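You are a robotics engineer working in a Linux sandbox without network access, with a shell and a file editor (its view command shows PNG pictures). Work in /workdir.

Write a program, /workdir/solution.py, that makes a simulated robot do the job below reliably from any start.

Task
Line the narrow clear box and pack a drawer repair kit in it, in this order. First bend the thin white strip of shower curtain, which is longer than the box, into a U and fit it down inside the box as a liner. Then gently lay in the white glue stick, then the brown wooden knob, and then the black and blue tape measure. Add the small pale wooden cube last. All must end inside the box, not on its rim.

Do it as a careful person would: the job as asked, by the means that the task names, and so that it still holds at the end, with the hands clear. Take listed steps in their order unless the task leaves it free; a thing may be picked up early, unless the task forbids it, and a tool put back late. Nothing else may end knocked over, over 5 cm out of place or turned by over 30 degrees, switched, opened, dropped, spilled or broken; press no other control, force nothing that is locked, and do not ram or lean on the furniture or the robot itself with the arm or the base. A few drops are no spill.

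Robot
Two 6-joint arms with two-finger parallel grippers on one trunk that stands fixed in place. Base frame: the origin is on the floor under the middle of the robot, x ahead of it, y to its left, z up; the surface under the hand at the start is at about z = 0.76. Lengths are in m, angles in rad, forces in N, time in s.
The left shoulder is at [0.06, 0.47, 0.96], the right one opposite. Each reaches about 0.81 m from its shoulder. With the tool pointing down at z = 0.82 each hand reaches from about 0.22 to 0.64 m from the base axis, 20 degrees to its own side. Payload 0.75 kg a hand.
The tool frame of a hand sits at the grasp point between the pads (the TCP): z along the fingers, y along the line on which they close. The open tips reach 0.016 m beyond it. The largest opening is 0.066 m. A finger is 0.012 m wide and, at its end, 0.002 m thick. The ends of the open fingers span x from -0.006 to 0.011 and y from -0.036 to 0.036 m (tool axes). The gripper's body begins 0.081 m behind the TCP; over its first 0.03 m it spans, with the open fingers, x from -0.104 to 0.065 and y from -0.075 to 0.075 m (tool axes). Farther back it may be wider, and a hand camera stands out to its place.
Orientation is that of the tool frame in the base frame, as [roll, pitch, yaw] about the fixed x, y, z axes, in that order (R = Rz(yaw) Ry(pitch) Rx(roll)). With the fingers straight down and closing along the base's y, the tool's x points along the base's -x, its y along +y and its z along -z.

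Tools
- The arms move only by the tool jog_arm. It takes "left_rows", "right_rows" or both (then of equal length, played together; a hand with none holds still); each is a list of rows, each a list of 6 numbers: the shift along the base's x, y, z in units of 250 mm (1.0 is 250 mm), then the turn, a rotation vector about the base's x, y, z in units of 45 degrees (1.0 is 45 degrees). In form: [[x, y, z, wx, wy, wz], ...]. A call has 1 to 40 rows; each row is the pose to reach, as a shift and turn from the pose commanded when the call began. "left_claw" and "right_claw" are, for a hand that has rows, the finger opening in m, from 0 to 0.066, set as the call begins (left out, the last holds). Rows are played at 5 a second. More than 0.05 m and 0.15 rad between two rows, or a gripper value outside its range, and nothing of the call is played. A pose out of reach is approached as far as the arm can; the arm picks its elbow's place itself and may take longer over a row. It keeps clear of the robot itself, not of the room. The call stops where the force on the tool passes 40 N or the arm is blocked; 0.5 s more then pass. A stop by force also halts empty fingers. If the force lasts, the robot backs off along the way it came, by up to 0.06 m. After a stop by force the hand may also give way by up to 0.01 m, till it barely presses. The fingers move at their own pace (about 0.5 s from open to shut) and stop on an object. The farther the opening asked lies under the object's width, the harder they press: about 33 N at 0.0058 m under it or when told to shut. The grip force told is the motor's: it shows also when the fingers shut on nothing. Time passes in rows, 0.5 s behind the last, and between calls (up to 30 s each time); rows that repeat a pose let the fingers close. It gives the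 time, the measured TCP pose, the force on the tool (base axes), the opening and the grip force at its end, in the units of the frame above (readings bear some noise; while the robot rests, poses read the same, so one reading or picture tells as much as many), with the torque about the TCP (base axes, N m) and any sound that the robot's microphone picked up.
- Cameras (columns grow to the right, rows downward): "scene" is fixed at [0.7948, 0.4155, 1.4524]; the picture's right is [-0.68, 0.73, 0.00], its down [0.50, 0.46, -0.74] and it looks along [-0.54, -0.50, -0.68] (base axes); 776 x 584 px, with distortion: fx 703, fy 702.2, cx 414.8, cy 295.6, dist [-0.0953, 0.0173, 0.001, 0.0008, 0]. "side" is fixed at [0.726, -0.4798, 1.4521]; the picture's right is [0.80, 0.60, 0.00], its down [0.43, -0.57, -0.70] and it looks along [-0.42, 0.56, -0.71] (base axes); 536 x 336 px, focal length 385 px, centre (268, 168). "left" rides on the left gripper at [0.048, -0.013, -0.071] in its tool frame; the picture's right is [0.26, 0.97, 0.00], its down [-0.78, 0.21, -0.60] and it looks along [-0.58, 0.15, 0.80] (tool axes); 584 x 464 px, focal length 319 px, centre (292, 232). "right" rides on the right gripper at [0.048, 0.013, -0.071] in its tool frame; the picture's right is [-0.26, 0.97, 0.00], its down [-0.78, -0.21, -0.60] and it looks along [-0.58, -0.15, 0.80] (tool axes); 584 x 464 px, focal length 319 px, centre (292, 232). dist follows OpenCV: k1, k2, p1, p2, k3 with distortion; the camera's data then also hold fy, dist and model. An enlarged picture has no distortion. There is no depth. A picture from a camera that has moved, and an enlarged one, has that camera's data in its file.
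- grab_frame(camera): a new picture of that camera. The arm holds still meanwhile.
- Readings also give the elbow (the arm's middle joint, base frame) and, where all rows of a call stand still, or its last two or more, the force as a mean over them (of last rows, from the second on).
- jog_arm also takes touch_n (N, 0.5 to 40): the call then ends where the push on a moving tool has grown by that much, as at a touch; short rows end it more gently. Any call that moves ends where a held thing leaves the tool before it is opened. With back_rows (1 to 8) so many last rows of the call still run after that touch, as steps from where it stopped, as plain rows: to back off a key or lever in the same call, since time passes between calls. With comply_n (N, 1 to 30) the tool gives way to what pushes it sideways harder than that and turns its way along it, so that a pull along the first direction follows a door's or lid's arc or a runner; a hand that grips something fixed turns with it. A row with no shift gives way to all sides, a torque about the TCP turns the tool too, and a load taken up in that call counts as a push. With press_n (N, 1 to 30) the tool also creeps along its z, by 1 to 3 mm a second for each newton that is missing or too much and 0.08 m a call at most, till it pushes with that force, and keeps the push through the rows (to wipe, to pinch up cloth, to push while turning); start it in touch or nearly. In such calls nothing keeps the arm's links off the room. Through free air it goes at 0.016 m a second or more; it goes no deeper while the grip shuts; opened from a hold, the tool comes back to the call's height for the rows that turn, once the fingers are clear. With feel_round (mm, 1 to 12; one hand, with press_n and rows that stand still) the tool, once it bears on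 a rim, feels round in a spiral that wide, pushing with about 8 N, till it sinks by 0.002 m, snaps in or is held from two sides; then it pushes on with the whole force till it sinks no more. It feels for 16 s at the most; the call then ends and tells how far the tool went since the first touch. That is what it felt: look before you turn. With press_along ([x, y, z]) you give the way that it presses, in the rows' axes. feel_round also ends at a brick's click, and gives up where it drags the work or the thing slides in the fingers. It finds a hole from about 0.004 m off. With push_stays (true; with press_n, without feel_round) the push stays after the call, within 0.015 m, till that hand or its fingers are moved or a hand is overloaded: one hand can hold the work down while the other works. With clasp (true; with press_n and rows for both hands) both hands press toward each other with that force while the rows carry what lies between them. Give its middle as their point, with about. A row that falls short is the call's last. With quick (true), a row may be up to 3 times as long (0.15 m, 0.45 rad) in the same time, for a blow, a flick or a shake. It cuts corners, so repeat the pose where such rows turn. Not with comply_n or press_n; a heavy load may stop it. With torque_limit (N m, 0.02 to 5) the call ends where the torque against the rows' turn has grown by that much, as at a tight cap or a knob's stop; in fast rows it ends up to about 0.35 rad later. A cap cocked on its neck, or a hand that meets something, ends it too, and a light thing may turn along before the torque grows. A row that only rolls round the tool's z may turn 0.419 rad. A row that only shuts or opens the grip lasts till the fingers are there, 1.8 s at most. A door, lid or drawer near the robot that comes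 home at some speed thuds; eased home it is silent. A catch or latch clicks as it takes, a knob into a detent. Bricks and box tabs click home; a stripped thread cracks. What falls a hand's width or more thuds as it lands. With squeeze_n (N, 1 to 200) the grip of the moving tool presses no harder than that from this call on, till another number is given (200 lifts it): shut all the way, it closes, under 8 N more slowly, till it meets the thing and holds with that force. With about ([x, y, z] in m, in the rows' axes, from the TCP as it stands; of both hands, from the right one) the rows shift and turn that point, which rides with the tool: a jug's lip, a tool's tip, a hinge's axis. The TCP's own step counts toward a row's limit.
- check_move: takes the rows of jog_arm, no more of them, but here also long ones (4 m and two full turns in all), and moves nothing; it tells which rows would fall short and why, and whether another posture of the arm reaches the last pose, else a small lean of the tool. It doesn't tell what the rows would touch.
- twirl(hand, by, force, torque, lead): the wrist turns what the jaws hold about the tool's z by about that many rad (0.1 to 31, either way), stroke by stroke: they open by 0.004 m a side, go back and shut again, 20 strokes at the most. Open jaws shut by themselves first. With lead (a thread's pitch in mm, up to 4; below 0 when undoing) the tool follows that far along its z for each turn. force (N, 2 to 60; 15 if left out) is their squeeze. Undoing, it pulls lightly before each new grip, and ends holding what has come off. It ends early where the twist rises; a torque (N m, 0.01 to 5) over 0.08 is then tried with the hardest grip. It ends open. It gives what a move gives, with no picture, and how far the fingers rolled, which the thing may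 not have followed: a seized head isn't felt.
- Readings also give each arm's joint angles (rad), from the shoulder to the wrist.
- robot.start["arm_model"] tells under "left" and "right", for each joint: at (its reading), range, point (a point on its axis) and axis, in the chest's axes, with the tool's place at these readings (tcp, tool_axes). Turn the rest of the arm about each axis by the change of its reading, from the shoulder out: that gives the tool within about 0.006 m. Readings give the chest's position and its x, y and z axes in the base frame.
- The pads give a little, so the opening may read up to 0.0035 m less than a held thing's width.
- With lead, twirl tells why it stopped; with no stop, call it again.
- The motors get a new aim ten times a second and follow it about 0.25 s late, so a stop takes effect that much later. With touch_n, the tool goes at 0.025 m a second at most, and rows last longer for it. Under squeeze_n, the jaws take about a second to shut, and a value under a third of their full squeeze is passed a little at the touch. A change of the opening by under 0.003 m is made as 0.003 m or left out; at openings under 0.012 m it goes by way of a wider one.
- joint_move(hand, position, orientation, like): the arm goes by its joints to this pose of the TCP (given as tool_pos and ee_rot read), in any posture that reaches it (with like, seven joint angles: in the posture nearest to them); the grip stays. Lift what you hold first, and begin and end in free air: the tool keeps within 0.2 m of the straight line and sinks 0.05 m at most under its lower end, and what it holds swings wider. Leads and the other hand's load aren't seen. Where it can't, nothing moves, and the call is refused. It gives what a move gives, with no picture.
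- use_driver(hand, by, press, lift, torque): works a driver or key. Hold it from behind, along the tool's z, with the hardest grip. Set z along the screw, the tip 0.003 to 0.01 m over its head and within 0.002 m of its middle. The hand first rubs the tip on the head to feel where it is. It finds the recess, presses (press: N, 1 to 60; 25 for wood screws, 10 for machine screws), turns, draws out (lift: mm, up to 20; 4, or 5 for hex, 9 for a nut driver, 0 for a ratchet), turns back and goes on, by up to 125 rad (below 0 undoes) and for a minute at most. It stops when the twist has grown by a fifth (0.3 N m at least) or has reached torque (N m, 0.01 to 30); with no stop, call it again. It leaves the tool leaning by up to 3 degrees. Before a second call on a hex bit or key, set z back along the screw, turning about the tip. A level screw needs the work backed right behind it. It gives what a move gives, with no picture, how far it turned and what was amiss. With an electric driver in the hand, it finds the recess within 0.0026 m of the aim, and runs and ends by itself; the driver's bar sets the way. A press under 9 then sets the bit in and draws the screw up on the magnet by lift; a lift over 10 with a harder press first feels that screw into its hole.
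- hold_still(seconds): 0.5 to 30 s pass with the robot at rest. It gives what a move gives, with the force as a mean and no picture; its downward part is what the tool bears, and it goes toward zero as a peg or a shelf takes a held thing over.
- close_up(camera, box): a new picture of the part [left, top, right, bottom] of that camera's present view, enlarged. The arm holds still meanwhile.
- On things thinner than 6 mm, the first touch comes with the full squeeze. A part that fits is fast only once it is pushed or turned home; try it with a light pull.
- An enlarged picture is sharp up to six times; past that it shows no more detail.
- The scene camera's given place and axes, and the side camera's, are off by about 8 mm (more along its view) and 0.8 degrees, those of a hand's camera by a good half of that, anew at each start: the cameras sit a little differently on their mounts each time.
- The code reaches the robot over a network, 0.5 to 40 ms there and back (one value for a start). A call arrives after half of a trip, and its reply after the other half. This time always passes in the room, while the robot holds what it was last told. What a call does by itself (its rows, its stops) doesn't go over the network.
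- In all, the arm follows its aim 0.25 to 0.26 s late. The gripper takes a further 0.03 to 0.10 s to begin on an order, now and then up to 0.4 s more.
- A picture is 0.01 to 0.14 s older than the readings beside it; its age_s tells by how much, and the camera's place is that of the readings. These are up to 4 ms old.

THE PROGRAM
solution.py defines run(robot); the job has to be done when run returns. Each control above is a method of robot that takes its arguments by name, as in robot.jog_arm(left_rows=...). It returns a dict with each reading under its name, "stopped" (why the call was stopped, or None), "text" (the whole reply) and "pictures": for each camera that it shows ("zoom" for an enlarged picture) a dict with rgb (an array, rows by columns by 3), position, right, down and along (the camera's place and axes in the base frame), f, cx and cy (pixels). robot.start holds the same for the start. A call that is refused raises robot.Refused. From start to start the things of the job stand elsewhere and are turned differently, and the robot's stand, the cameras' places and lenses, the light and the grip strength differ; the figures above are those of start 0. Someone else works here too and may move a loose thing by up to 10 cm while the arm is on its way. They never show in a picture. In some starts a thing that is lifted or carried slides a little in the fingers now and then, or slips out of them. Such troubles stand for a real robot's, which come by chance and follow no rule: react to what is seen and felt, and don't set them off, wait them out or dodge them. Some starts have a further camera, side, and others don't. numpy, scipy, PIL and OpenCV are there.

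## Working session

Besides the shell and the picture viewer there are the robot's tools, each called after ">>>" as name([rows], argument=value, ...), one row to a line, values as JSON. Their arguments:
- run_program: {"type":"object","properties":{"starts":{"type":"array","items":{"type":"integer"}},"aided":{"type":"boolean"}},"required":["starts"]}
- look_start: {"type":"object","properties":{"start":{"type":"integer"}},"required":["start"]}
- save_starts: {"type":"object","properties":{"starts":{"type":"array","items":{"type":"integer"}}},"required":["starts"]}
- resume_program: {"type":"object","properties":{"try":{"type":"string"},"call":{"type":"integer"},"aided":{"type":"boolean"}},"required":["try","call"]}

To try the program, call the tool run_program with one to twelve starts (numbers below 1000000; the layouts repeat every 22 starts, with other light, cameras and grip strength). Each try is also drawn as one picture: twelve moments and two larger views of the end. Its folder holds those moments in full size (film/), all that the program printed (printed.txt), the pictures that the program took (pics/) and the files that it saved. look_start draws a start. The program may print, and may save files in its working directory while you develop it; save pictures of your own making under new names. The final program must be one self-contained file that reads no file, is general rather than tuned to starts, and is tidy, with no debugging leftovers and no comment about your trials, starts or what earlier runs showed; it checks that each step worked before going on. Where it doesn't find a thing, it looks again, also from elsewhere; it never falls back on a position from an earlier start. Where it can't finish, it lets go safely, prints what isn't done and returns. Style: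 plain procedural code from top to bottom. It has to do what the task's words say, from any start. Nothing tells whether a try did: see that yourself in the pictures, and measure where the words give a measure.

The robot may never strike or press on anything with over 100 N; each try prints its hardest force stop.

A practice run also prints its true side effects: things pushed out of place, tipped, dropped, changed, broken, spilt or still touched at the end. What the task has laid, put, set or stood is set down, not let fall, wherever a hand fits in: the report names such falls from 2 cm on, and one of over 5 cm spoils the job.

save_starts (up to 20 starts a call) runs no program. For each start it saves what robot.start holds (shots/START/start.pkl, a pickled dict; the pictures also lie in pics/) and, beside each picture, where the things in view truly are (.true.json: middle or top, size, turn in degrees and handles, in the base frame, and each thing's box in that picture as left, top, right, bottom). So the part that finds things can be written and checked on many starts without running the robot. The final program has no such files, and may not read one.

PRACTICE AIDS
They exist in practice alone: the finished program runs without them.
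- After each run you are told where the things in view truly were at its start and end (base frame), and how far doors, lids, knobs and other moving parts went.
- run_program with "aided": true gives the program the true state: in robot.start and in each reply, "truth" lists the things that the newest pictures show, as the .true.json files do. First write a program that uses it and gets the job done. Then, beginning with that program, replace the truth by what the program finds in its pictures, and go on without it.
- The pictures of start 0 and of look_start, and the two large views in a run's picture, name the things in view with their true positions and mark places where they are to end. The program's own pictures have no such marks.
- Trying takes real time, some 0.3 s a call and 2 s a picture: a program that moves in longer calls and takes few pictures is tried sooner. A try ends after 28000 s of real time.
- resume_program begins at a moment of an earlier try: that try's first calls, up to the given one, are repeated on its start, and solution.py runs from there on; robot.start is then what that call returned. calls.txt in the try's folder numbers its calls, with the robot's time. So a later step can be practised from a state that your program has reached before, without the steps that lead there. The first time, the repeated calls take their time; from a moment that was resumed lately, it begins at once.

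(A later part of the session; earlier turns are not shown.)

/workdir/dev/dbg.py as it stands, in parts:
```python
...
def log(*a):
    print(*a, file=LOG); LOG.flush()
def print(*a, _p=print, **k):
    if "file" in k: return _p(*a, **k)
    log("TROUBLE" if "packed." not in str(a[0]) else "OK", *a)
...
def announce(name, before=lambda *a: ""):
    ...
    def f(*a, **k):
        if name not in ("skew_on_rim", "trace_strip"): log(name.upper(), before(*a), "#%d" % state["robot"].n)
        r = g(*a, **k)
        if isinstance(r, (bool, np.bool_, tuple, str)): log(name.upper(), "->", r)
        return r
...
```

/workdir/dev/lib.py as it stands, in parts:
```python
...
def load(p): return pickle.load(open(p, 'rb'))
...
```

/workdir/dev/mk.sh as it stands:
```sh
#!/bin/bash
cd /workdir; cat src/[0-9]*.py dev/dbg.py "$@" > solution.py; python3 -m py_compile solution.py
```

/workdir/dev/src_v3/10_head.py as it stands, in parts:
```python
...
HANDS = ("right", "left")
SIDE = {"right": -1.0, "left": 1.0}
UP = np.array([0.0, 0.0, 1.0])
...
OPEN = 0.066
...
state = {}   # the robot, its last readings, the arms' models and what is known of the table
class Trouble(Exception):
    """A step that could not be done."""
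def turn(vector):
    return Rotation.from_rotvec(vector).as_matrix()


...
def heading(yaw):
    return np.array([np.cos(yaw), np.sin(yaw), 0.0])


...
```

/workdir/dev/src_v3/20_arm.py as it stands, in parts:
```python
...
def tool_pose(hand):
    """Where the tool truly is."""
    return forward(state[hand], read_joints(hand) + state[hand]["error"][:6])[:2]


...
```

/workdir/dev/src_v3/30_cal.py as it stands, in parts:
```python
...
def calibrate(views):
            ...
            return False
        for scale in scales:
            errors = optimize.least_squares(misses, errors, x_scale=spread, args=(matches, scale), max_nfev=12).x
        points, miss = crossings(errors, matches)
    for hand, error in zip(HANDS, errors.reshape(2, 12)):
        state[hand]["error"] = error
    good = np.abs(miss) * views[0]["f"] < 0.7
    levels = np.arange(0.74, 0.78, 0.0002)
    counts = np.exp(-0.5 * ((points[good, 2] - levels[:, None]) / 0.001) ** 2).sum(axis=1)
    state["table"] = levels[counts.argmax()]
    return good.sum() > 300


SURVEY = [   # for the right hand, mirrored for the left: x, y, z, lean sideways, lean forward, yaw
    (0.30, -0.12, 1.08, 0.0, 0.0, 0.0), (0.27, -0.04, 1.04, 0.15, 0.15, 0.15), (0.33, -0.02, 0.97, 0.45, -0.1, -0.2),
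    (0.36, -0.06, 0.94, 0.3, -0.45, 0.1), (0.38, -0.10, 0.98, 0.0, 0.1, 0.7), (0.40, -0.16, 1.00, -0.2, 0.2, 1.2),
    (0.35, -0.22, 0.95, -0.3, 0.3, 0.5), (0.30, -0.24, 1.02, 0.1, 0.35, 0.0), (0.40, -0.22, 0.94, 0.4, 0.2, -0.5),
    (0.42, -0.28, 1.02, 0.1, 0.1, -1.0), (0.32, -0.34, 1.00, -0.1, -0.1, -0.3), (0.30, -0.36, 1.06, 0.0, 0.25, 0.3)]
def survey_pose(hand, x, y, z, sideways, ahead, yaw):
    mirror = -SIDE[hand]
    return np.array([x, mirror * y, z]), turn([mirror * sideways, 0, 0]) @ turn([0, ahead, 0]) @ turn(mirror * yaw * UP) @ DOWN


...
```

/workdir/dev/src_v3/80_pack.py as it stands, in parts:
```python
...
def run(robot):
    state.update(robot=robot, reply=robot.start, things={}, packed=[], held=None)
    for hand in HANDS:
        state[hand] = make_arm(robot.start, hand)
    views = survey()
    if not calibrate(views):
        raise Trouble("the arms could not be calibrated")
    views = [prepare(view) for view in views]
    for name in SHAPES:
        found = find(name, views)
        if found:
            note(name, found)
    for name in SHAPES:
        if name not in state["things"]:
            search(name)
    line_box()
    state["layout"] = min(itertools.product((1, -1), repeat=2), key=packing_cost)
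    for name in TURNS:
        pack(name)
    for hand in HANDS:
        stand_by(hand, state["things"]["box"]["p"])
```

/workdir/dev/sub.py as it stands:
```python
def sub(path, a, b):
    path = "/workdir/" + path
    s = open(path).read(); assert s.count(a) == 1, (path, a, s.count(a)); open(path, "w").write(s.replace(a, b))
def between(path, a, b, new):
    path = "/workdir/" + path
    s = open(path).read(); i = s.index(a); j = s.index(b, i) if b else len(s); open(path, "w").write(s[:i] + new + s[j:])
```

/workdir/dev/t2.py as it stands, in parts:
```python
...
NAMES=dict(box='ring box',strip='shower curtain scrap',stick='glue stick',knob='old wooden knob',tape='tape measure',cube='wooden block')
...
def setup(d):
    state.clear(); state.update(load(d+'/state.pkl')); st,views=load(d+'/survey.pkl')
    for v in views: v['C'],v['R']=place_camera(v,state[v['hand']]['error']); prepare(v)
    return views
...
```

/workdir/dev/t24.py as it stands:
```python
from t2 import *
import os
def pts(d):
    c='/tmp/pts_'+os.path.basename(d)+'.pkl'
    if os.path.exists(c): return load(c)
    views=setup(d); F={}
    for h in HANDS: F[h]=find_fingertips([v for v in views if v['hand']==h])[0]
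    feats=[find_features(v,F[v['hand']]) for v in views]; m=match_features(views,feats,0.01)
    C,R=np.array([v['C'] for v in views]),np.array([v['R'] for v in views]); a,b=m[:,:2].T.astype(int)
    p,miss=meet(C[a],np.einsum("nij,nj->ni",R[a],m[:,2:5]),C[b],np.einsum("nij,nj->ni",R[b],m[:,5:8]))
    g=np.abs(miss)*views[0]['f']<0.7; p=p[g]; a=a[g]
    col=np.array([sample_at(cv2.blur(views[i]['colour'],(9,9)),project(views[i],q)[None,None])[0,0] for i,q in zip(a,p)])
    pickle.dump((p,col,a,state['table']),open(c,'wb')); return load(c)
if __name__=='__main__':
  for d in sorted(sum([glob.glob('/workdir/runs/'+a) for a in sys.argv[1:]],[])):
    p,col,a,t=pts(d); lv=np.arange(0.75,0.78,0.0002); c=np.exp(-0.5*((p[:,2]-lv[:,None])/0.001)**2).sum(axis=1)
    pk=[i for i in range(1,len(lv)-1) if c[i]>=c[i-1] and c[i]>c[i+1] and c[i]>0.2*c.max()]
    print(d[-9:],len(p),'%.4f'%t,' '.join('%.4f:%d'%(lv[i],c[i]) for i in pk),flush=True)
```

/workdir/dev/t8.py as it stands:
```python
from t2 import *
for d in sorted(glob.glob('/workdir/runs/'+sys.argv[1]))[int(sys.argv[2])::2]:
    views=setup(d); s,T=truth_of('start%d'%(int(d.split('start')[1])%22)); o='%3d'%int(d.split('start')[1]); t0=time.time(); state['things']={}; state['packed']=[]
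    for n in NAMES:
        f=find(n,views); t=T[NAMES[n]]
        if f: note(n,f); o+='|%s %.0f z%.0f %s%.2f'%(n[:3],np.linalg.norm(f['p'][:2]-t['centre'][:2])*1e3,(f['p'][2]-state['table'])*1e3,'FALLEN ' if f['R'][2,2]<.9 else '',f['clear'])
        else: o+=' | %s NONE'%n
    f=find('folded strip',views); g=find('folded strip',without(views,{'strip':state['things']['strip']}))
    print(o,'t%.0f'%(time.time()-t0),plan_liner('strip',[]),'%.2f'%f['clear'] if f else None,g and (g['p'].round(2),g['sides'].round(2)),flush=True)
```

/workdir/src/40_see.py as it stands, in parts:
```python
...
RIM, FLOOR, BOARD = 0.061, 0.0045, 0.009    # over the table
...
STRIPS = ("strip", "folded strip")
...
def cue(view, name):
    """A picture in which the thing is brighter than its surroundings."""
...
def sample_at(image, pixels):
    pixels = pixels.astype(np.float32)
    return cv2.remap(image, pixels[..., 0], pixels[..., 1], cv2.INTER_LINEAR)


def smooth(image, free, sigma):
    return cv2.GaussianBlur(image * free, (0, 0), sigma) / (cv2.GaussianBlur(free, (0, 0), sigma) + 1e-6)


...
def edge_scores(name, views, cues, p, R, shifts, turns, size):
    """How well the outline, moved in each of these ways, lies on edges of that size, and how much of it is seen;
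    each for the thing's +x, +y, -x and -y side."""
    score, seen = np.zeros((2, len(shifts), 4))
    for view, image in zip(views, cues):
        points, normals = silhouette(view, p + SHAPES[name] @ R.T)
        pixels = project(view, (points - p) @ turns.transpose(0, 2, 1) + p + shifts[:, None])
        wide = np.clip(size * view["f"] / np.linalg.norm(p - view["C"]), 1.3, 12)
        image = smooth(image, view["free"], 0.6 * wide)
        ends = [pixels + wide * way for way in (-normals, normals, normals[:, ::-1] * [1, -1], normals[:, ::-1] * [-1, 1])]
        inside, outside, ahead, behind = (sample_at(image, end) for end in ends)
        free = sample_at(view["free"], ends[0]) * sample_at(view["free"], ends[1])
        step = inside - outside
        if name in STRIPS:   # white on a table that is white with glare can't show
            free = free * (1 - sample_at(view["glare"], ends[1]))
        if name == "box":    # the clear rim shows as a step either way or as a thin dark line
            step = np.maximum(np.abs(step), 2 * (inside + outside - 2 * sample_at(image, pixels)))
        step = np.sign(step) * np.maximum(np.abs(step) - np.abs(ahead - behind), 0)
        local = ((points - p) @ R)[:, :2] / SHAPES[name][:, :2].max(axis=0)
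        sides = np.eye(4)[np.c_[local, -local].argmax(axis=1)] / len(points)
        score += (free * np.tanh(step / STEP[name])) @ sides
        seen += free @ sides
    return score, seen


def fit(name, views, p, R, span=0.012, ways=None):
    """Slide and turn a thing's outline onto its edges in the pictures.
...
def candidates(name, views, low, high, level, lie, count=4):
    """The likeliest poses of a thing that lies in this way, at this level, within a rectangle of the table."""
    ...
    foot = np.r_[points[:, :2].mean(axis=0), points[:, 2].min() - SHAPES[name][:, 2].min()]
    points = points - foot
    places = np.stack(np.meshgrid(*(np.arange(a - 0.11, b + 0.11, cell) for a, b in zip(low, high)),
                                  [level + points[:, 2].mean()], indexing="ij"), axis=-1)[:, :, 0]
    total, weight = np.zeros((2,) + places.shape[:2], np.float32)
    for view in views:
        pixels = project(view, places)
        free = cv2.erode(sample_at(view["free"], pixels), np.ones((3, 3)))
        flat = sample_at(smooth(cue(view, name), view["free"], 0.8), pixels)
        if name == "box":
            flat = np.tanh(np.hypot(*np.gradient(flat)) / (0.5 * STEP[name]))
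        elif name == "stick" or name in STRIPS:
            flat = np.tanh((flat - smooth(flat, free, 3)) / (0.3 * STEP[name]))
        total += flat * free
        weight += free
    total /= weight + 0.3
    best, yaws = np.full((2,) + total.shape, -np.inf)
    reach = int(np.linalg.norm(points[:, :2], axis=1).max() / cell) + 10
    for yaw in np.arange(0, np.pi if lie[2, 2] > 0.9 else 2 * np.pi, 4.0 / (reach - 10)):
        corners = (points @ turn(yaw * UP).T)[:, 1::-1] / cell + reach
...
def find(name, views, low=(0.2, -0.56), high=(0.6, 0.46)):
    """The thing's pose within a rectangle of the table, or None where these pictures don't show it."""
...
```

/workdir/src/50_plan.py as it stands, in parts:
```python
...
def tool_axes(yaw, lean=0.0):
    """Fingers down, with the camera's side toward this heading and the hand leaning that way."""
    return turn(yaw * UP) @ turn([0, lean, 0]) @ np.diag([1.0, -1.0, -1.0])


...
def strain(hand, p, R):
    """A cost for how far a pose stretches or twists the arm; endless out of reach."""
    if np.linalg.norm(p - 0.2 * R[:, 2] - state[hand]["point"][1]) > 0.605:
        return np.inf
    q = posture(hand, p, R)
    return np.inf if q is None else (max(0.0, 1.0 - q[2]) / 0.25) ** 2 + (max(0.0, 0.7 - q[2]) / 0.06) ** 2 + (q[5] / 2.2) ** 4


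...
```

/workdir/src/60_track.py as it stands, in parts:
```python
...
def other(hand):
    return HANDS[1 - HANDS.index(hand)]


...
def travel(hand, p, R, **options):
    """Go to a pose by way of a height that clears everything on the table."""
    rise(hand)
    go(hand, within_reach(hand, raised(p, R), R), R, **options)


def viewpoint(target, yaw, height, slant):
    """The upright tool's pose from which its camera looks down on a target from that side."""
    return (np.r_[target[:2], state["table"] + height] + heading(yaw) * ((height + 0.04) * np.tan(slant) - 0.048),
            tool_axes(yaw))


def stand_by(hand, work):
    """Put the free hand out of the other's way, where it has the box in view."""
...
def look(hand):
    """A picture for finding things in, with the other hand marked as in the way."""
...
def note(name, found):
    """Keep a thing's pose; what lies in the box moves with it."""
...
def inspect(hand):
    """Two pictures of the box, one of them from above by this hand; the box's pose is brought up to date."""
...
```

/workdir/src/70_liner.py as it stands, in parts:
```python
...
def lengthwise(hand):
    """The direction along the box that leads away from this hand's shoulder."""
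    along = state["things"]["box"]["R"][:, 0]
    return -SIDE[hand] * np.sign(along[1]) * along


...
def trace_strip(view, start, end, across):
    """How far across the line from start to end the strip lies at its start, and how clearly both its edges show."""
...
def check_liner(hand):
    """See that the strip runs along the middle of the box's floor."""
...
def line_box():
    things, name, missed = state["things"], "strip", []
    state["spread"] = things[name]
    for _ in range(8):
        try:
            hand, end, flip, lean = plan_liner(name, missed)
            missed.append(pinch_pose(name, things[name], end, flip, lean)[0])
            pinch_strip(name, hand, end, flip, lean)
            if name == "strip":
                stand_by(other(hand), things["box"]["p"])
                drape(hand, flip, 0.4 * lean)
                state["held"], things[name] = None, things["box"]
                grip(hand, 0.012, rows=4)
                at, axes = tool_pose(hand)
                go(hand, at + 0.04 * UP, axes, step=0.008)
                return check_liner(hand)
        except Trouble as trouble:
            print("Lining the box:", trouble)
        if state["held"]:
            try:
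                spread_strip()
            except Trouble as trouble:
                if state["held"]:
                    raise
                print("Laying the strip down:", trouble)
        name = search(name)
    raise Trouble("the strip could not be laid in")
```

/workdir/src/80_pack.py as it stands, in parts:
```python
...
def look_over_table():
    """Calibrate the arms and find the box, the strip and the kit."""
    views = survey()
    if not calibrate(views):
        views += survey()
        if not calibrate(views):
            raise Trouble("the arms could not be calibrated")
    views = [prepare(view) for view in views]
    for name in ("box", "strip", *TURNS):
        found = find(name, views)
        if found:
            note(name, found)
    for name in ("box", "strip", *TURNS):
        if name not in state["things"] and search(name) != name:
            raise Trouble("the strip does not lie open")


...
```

```bash
cd /workdir/dev && cat > t25.py <<'EOF'
from t24 import *
d='/workdir/runs/033_start65'
p,col,a,t=pts(d)
for z in np.arange(0.758,0.775,0.002):
    s=np.abs(p[:,2]-z)<0.001
    cells=np.round(p[s,:2]/0.05).astype(int); u,c=np.unique(cells,axis=0,return_counts=True); o=np.argsort(-c)[:7]
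    print('%.3f'%z,s.sum(),'right',(a[s]<12).sum(),len(u),[(tuple((u[i]*5).tolist()),int(c[i])) for i in o])
views=setup(d); state['things']={}; state['packed']=[]
for T in (0.7614,0.764):
    state['table']=T
    for n in NAMES:
        f=find(n,views); 
        if f:
            note(n,f); g=fit(n,views,f['p'],f['R'],0.006,np.eye(6)[[0,1,2]])
            print(T,n,f['p'].round(4),round(f['clear'],2),round(f['seen'],1),'free z',g['p'].round(4),round(g['clear'],2))
        else: print(T,n,None)
EOF
OMP_NUM_THREADS=1 python3 t25.py
```

```text
0.758 19 right 8 15 [((70, 15), 3), ((65, 35), 2), ((70, 20), 2), ((20, 10), 1), ((40, -20), 1), ((25, 45), 1), ((25, 50), 1)]
0.760 28 right 9 16 [((25, 35), 4), ((45, 10), 3), ((45, 30), 3), ((75, 15), 3), ((25, 45), 2), ((20, 30), 2), ((55, 10), 2)]
0.762 66 right 40 33 [((40, -20), 10), ((25, 35), 6), ((70, 15), 4), ((70, 25), 3), ((25, 45), 2), ((45, 30), 2), ((25, -15), 2)]
0.764 85 right 54 35 [((40, -20), 15), ((45, -15), 6), ((70, 25), 6), ((45, 10), 5), ((70, 10), 5), ((85, 10), 4), ((45, 30), 3)]
0.766 89 right 50 36 [((45, 10), 11), ((70, 25), 8), ((55, 10), 5), ((65, -10), 5), ((55, 25), 5), ((70, 15), 5), ((50, -10), 4)]
0.768 57 right 37 29 [((65, -10), 8), ((45, 10), 5), ((80, 5), 4), ((55, 10), 4), ((70, 10), 3), ((80, 20), 3), ((55, 25), 3)]
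0.770 87 right 52 25 [((55, 25), 11), ((80, 5), 11), ((65, -5), 9), ((45, 10), 7), ((65, -10), 7), ((65, -20), 7), ((75, 20), 6)]
0.772 73 right 39 21 [((80, 5), 18), ((65, -5), 13), ((45, 10), 10), ((65, -30), 8), ((55, 10), 3), ((65, -10), 3), ((65, -45), 2)]
0.774 38 right 17 21 [((45, 10), 7), ((80, 5), 4), ((55, 25), 3), ((45, 5), 2), ((55, 20), 2), ((65, -10), 2), ((65, 40), 2)]
0.7614 box [ 0.4232 -0.0142  0.7614] 0.79 9.8 free z [ 0.4231 -0.0142  0.7624] 0.8
0.7614 strip None
0.7614 stick [0.2785 0.0034 0.7704] 0.74 7.7 free z [0.2785 0.0032 0.7682] 0.76
0.7614 knob [0.4564 0.1178 0.7614] 0.86 11.1 free z [0.456  0.1178 0.7625] 0.87
0.7614 tape [0.4417 0.2071 0.7614] 0.76 11.2 free z [0.441  0.2069 0.7627] 0.79
0.7614 cube [ 0.449  -0.3531  0.7614] 0.58 4.2 free z [ 0.4492 -0.3533  0.7608] 0.59
0.764 box [ 0.4222 -0.0142  0.764 ] 0.78 9.7 free z [ 0.423  -0.0142  0.7625] 0.8
0.764 strip None
0.764 stick [0.2786 0.0019 0.773 ] 0.68 7.7 free z [0.2784 0.0032 0.7683] 0.76
0.764 knob [0.4554 0.1177 0.764 ] 0.85 11.1 free z [0.4559 0.1177 0.7624] 0.87
0.764 tape [0.4406 0.2066 0.764 ] 0.78 11.1 free z [0.4409 0.2069 0.763 ] 0.79
0.764 cube [ 0.4484 -0.3526  0.764 ] 0.56 4.2 free z [ 0.4489 -0.3531  0.761 ] 0.58
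```

```bash
cd /workdir/dev && cat > t26.py <<'EOF'
from t24 import *
for d in sorted(sum([glob.glob('/workdir/runs/'+a) for a in sys.argv[1:]],[])):
    p,col,a,t=pts(d); lv=np.arange(0.74,0.78,0.0002); o=''
    for q in (p,p[p[:,0]<0.6]):
        c=np.exp(-0.5*((q[:,2]-lv[:,None])/0.001)**2).sum(axis=1)
        pk=[i for i in range(1,len(lv)-1) if c[i]>=c[i-1] and c[i]>c[i+1] and c[i]>0.4*c.max()]
        o+=' | '+' '.join('%.4f:%d'%(lv[i],c[i]) for i in pk)
    z=[]
    if os.path.exists(d+'/state_strip.pkl'):
        views=setup(d); th=load(d+'/state_strip.pkl')['things']
        z=[fit(n,views,th[n]['p'],th[n]['R'],0.006,np.eye(6)[[0,1,2]])['p'][2]-t for n in ('box','knob','tape','cube','strip','stick')]
    print(d[-9:],o,(np.array(z)*1e3).round(1),flush=True)
EOF
(OMP_NUM_THREADS=1 python3 t26.py 033_start65 '041*' > /tmp/a0 2>&1 &  OMP_NUM_THREADS=1 python3 t26.py '040*' > /tmp/a1 2>&1; wait); cat /tmp/a0 /tmp/a1
```

```text
3_start65  | 0.7640:108 0.7704:113 | 0.7632:66 0.7698:39 []
_start210  | 0.7610:335 0.7680:143 | 0.7608:266 [-0.8 -2.2  1.3 -0.3  0.   4.1]
_start214  | 0.7604:573 | 0.7604:481 [ 1.4  0.8  2.7 -1.6  1.1  6. ]
_start230  | 0.7610:450 | 0.7608:359 [-0.4 -1.1  1.1 -0.4  1.1  5.4]
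_start255  | 0.7598:380 | 0.7598:302 [-0.4  0.   1.5  0.   0.   6.3]
_start275  | 0.7614:286 | 0.7610:225 [-0.2 -0.5  1.4 -0.6  0.   5.2]
_start294  | 0.7594:260 | 0.7592:182 [-1.6 -1.2 -1.  -1.1  0.   3.5]
_start316  | 0.7602:260 0.7670:123 | 0.7602:182 [ 0.2 -0.4  0.8 -0.7  0.9  5.9]
_start317  | 0.7576:298 | 0.7574:254 [-0.4  0.   0.7  0.9 -0.8  4.2]
_start318  | 0.7604:329 0.7670:138 | 0.7602:255 [-0.2 -1.1  1.6 -1.2  0.   5. ]
1_start87  | 0.7626:429 | 0.7626:352 [-1.6 -1.4 -1.2 -1.2  0.8  2.6]
0_start72  | 0.7582:262 | 0.7582:222 [-1.1 -0.6  0.4  0.   0.8  3. ]
0_start73  | 0.7578:352 | 0.7578:286 [-0.7 -1.1  0.   0.   0.8  5.8]
0_start74  | 0.7598:356 | 0.7596:288 [ 0.  -0.6  1.1 -0.8  0.8  5.9]
0_start75  | 0.7582:289 | 0.7584:237 [-0.4  0.2  1.2  1.   1.1  6.4]
0_start76  | 0.7606:492 | 0.7604:424 [ 0.  -0.8  1.2 -1.4  0.8  5. ]
0_start77  | 0.7612:288 | 0.7612:240 [-0.4 -0.4  2.   0.   1.1  4.6]
0_start78  | 0.7604:376 | 0.7604:281 [-1.  -1.1  1.7 -0.6  0.   4. ]
0_start79  | 0.7596:267 | 0.7594:229 [ 0.   0.6  2.3 -1.5  0.   5.6]
0_start80  | 0.7592:692 | 0.7592:624 [ 0.  -1.1  1.1  0.   1.   4.8]
0_start81  | 0.7570:422 | 0.7570:345 [-1.5 -0.6 -0.5  0.   1.1  5.9]
0_start82  | 0.7592:313 | 0.7590:266 [-0.4  0.   0.6  0.2  0.   5.9]
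0_start83  | 0.7592:419 | 0.7590:372 [0.  0.8 1.5 0.  0.8 5.8]
```

```bash
cd /workdir && cat > /tmp/p1.py <<'EOF'
import sys; sys.path.insert(0, "/workdir/dev")
from sub import *
between("src/30_cal.py", "    counts = np.exp(-0.5", "    return good.sum()", '''    counts = np.exp(-0.5 * ((points[good & (points[:, 0] < 0.6), 2] - levels[:, None]) / 0.001) ** 2).sum(axis=1)
    state["table"] = levels[(counts == ndimage.maximum_filter(counts, 21)) & (counts >= 0.7 * counts.max())][0]
''')
sub("src/40_see.py", '''        if name == "box":    # the clear rim shows as a step either way or as a thin dark line
            step = np.maximum(np.abs(step), 2 * (inside + outside - 2 * sample_at(image, pixels)))
''', '''        if name == "box":    # the clear rim shows as a step either way or as a thin dark line
            step = np.maximum(np.abs(step), 2 * (inside + outside - 2 * sample_at(image, pixels)))
            free = free * (1 - np.prod([sample_at(view["glare"], each) for each in (pixels, *ends[:2])], axis=0))
''')
sub("src/40_see.py", '''        flat = sample_at(smooth(cue(view, name), view["free"], 0.8), pixels)
''', '''        flat = sample_at(smooth(cue(view, name), view["free"], 0.8), pixels)
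        if name == "box" or name in STRIPS:
            free *= 1 - cv2.morphologyEx(sample_at(view["glare"], pixels) * free + 1 - free, cv2.MORPH_OPEN, np.ones((41, 41)))
''')
EOF
python3 /tmp/p1.py; cd dev; cat > t25.py <<'EOF'
from t2 import *
d='/workdir/runs/033_start65'
views=setup(d); state['things']={}; state['packed']=[]; state['table']=0.7632
for n in ('box','strip'):
    for p,R in candidates(n,views,(0.2,-0.56),(0.6,0.46),state['table'],np.eye(3)):
        f=fit(n,views,p,R); print(n,f['p'].round(3),round(np.degrees(np.arctan2(f['R'][1,0],f['R'][0,0]))),round(f['clear'],2),round(f['seen'],2),f['sides'].round(2))
f=fit('strip',views,np.array([0.369,-0.195,0.7632]),turn(0.07*UP)); print(f)
for k,v in enumerate(views):
    f=fit('strip',[v],np.array([0.369,-0.195,0.7632]),turn(0.07*UP),0.004); print(k,round(f['clear'],2),round(f['seen'],2),end=' | ')
EOF
OMP_NUM_THREADS=1 python3 t25.py
```

```text
box [ 0.422 -0.014  0.763] 98 0.93 7.88 [0.89 0.94 0.91 0.95]
box [ 0.55  -0.329  0.763] 91 0.48 2.85 [0.08 0.38 0.27 0.81]
box [ 0.212 -0.372  0.763] 90 0.47 1.51 [0.43 0.28 0.38 0.67]
box [ 0.552 -0.521  0.763] -179 0.54 1.81 [0.83 0.28 0.42 0.69]
strip [ 0.209 -0.466  0.763] 91 0.43 1.28 [ 0.21  0.78  0.14 -0.08]
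strip [ 0.209 -0.449  0.763] 91 0.42 1.32 [-0.02  0.83  0.17 -0.06]
strip [0.2   0.268 0.763] 92 0.15 3.66 [ 0.01  0.56  0.25 -0.12]
strip [0.198 0.313 0.763] 91 0.2 3.56 [ 0.07  0.65  0.23 -0.1 ]
{'p': array([ 0.3716, -0.1964,  0.7632]), 'R': array([[ 0.9964, -0.0853,  0.    ],
       [ 0.0853,  0.9964,  0.    ],
       [ 0.    ,  0.    ,  1.    ]]), 'clear': np.float64(0.5330613502352528), 'sides': array([0.5602, 0.4508, 0.2434, 0.5727]), 'seen': np.float64(1.923057313845493)}
0 0.04 0.01 | 1 0.0 0.0 | 2 0.0 0.0 | 3 0.12 0.02 | 4 0.32 0.07 | 5 0.36 0.11 | 6 0.28 0.05 | 7 0.15 0.01 | 8 0.55 0.43 | 9 0.29 0.03 | 10 0.36 0.08 | 11 0.15 0.01 | 12 0.0 0.0 | 13 0.55 0.41 | 14 0.36 0.37 | 15 0.33 0.08 | 16 0.0 0.0 | 17 0.77 0.34 | 18 0.0 0.0 | 19 0.0 0.0 | 20 0.0 0.0 | 21 0.0 0.0 | 22 0.0 0.0 | 23 0.0 0.0 | 
```

```bash
cd /workdir && cat > /tmp/p1.py <<'EOF'
import sys; sys.path.insert(0, "/workdir/dev")
from sub import *
sub("src/40_see.py", '''        if name == "box":
            flat = np.tanh(np.hypot''', '''        if name in STRIPS:
            free *= cv2.erode((flat > -0.5).astype(np.float32), np.ones((5, 5)))
        if name == "box":
            flat = np.tanh(np.hypot''')
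EOF
python3 /tmp/p1.py; cd dev; OMP_NUM_THREADS=1 python3 t25.py | sed -n 5,8p
```

```text
strip [ 0.372 -0.196  0.763] 5 0.53 1.95 [0.56 0.42 0.19 0.6 ]
strip [0.321 0.009 0.763] 88 0.07 5.67 [-0.21  0.08  0.36 -0.02]
strip [ 0.317 -0.002  0.763] 91 0.13 5.29 [ 0.23  0.21 -0.24 -0.1 ]
strip [0.304 0.025 0.763] 91 0.52 6.73 [ 0.01  0.3  -0.01  0.88]
```

```bash
cd /workdir && cat > /tmp/p1.py <<'EOF'
import sys; sys.path.insert(0, "/workdir/dev")
from sub import *
between("src/60_track.py", "def viewpoint(", "def stand_by", '''def viewpoint(target, yaw, height, slant, lean=0.0):
    """The tool's pose from which its camera looks down on a target from that side."""
    return (np.r_[target[:2], state["table"] + height] + heading(yaw) * ((height + 0.04) * np.tan(slant) - 0.048),
            tool_axes(yaw, lean))


''')
between("src/60_track.py", "def search(", "def find_box_again", '''def look_round(hand, target):
    """Pictures of a place on the table from those sides that this hand can reach."""
    views = []
    for yaw in SIDE[hand] * np.array([0.5, 1.2, 1.9, 2.6]):
        for p, R in (viewpoint(target, yaw, 0.2, 0.55), viewpoint(target, yaw, 0.2, 0.85, 0.5)):
            if p[0] > 0.22 and strain(hand, p, R) < 8 and np.linalg.norm(p - tool_pose(other(hand))[0]) > 0.22:
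                travel(hand, p, R, claw=OPEN)
                views.append(look(hand))
                break
    return views


def search(name, hands=HANDS):
    """Look for a thing with one hand after the other, first round where it last was, then all over the table.

    Returns the shape in which it was found."""
    last = state["things"].get(name, dict(p=np.array([0.4, 0.0, 0.0])))["p"]
    targets = [last] + [np.array([0.38, y, 0.0]) for y in sorted((-0.35, -0.12, 0.12, 0.35), key=lambda y: abs(y - last[1]))]
    views = []
    for target in targets:
        for hand in sorted(hands, key=lambda each: -SIDE[each] * target[1]):
            if other(hand) in hands:
                travel(other(hand), *survey_pose(other(hand), *SURVEY[-1]), claw=OPEN)
            new = look_round(hand, target)
            views += new
            for kind in (STRIPS if name in STRIPS else (name,)) if new else ():
                found = find(kind, views, last[:2] - 0.13, last[:2] + 0.13) or find(kind, views)
                if found:
                    note(kind, found)
                    return kind
    raise Trouble("the %s is not to be seen" % name)


''')
between("src/70_liner.py", "def check_liner", "def line_box", '''def check_liner(first):
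    """See that the strip runs along the middle of the box's floor; where one hand can't, the other looks."""
    for hand in (first, other(first)):
        stand_by(other(hand), state["things"]["box"]["p"])
        view, away = inspect(hand)[0], lengthwise(hand)
        floor = state["things"]["box"]["p"] + FLOOR * UP
        offset, clear = trace_strip(view, floor + 0.055 * away, floor - 0.015 * away, np.cross(UP, away))
        if abs(offset) < 0.012 and clear > 0.55:
            return
    raise Trouble("the strip does not lie along the box's floor")


''')
EOF
python3 /tmp/p1.py; cd dev; cat > t27.py <<'EOF'
from t2 import *
views=setup('/workdir/runs/040_start72')
for x,y in ((0.4,0),(0.37,-0.2),(0.38,-0.12),(0.38,-0.35),(0.46,0.08),(0.3,0.0),(0.5,-0.2)):
    for hand in HANDS:
        o=[]
        for yaw in SIDE[hand]*np.array([0.5,1.2,1.9,2.6]):
            t=np.array([x,y,0]); o.append(next((k for k,(p,R) in enumerate((viewpoint(t,yaw,0.2,0.55),viewpoint(t,yaw,0.2,0.85,0.5))) if p[0]>0.22 and strain(hand,p,R)<8),'-'))
        print((x,y),hand,o,end='   ')
    print()
EOF
OMP_NUM_THREADS=1 python3 t27.py; (OMP_NUM_THREADS=1 python3 t8.py '041*' 0 > /tmp/a0 2>&1 &  OMP_NUM_THREADS=1 python3 t8.py '041*' 1 > /tmp/a1 2>&1; wait); cat /tmp/a0 /tmp/a1 | cut -c1-250
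```

```text
(0.4, 0) right ['-', 0, 0, 0]   (0.4, 0) left ['-', 0, 0, 0]   
(0.37, -0.2) right [0, 0, 0, 0]   (0.37, -0.2) left ['-', 1, 1, '-']   
(0.38, -0.12) right [0, 0, 0, 0]   (0.38, -0.12) left ['-', 1, 1, '-']   
(0.38, -0.35) right [0, 0, 0, 0]   (0.38, -0.35) left ['-', '-', 1, '-']   
(0.46, 0.08) right ['-', '-', 1, 1]   (0.46, 0.08) left ['-', 0, 0, 0]   
(0.3, 0.0) right [0, 0, 0, '-']   (0.3, 0.0) left [0, 0, 0, '-']   
(0.5, -0.2) right ['-', 0, 0, 0]   (0.5, -0.2) left ['-', '-', 1, 1]   
210|box 2 z0 0.96|str 1 z0 0.90|sti 3 z9 0.81|kno 3 z0 0.87|tap 3 z0 0.72|cub 1 z0 0.82 t19 ('right', 1, 1, 0.35) 0.68 (array([0.35, 0.11, 0.76]), array([0.47, 0.3 , 0.  , 0.86]))
230|box 6 z0 0.91|str 5 z0 0.66|sti 4 z9 0.74|kno 7 z0 0.88|tap 8 z0 0.67|cub 4 z0 0.71 t18 ('right', 1, 1, 0.35) 0.50 None
275|box 4 z0 0.94|str 3 z0 0.74|sti 3 z9 0.75|kno 5 z0 0.88|tap 6 z0 0.77|cub 2 z0 0.83 t19 ('right', 1, 1, 0.35) 0.59 None
316|box 7 z0 0.97|str 7 z0 0.73|sti 5 z9 0.82|kno 5 z0 0.89|tap 6 z0 0.78|cub 7 z0 0.81 t19 ('right', 1, 1, 0.35) None None
318|box 7 z0 0.97|str 6 z0 0.81|sti 5 z9 0.76|kno 9 z0 0.90|tap 10 z0 0.71|cub 5 z0 0.81 t19 ('right', 1, 1, 0.35) 0.64 None
214|box 2 z0 0.92|str 1 z0 0.66|sti 1 z9 0.87|kno 1 z0 0.88|tap 3 z0 0.75|cub 0 z0 0.77 t19 ('right', 1, 1, 0.35) 0.56 None
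255|box 7 z0 0.97|str 7 z0 0.78|sti 7 z9 0.75|kno 7 z0 0.91|tap 6 z0 0.73|cub 6 z0 0.85 t18 ('right', 1, 1, 0.35) 0.59 None
294|box 6 z0 0.93|str 7 z0 0.63|sti 5 z9 0.76|kno 5 z0 0.88|tap 7 z0 0.79|cub 7 z0 0.82 t18 ('right', 1, 1, 0.35) 0.47 None
317|box 7 z0 0.92|str 7 z0 0.80|sti 6 z9 0.78|kno 9 z0 0.85|tap 8 z0 0.64|cub 6 z0 0.81 t18 ('right', 1, 1, 0.35) 0.56 (array([0.3 , 0.11, 0.76]), array([0.62, 0.27, 0.01, 0.93]))
 87|box 6 z0 0.95|str 5 z0 0.77|sti 4 z9 0.74|kno 7 z0 0.81|tap 7 z0 0.78|cub 8 z0 0.80 t19 ('right', 1, 1, 0.35) 0.58 None
```

```bash
cd /workdir && cat > /tmp/p1.py <<'EOF'
import sys; sys.path.insert(0, "/workdir/dev")
from sub import *
sub("src/60_track.py", "def search(name, hands=HANDS):", "def search(name, hands=HANDS, or_as=()):")
sub("src/60_track.py", "for kind in (STRIPS if name in STRIPS else (name,)) if new else ():", "for kind in (or_as or [name]) if new else ():")
sub("src/70_liner.py", "name = search(name)", "name = search(name, or_as=STRIPS)")
sub("src/80_pack.py", '''        if name not in state["things"] and search(name) != name:
            raise Trouble("the strip does not lie open")
''', '''        if name not in state["things"]:
            search(name)
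''')
sub("dev/dbg.py", 'log(name.upper(), before(*a), "#%d"', 'log(name.upper(), before(*a), "#%d"')
EOF
python3 /tmp/p1.py; dev/mk.sh
```

```text
(no output)
```

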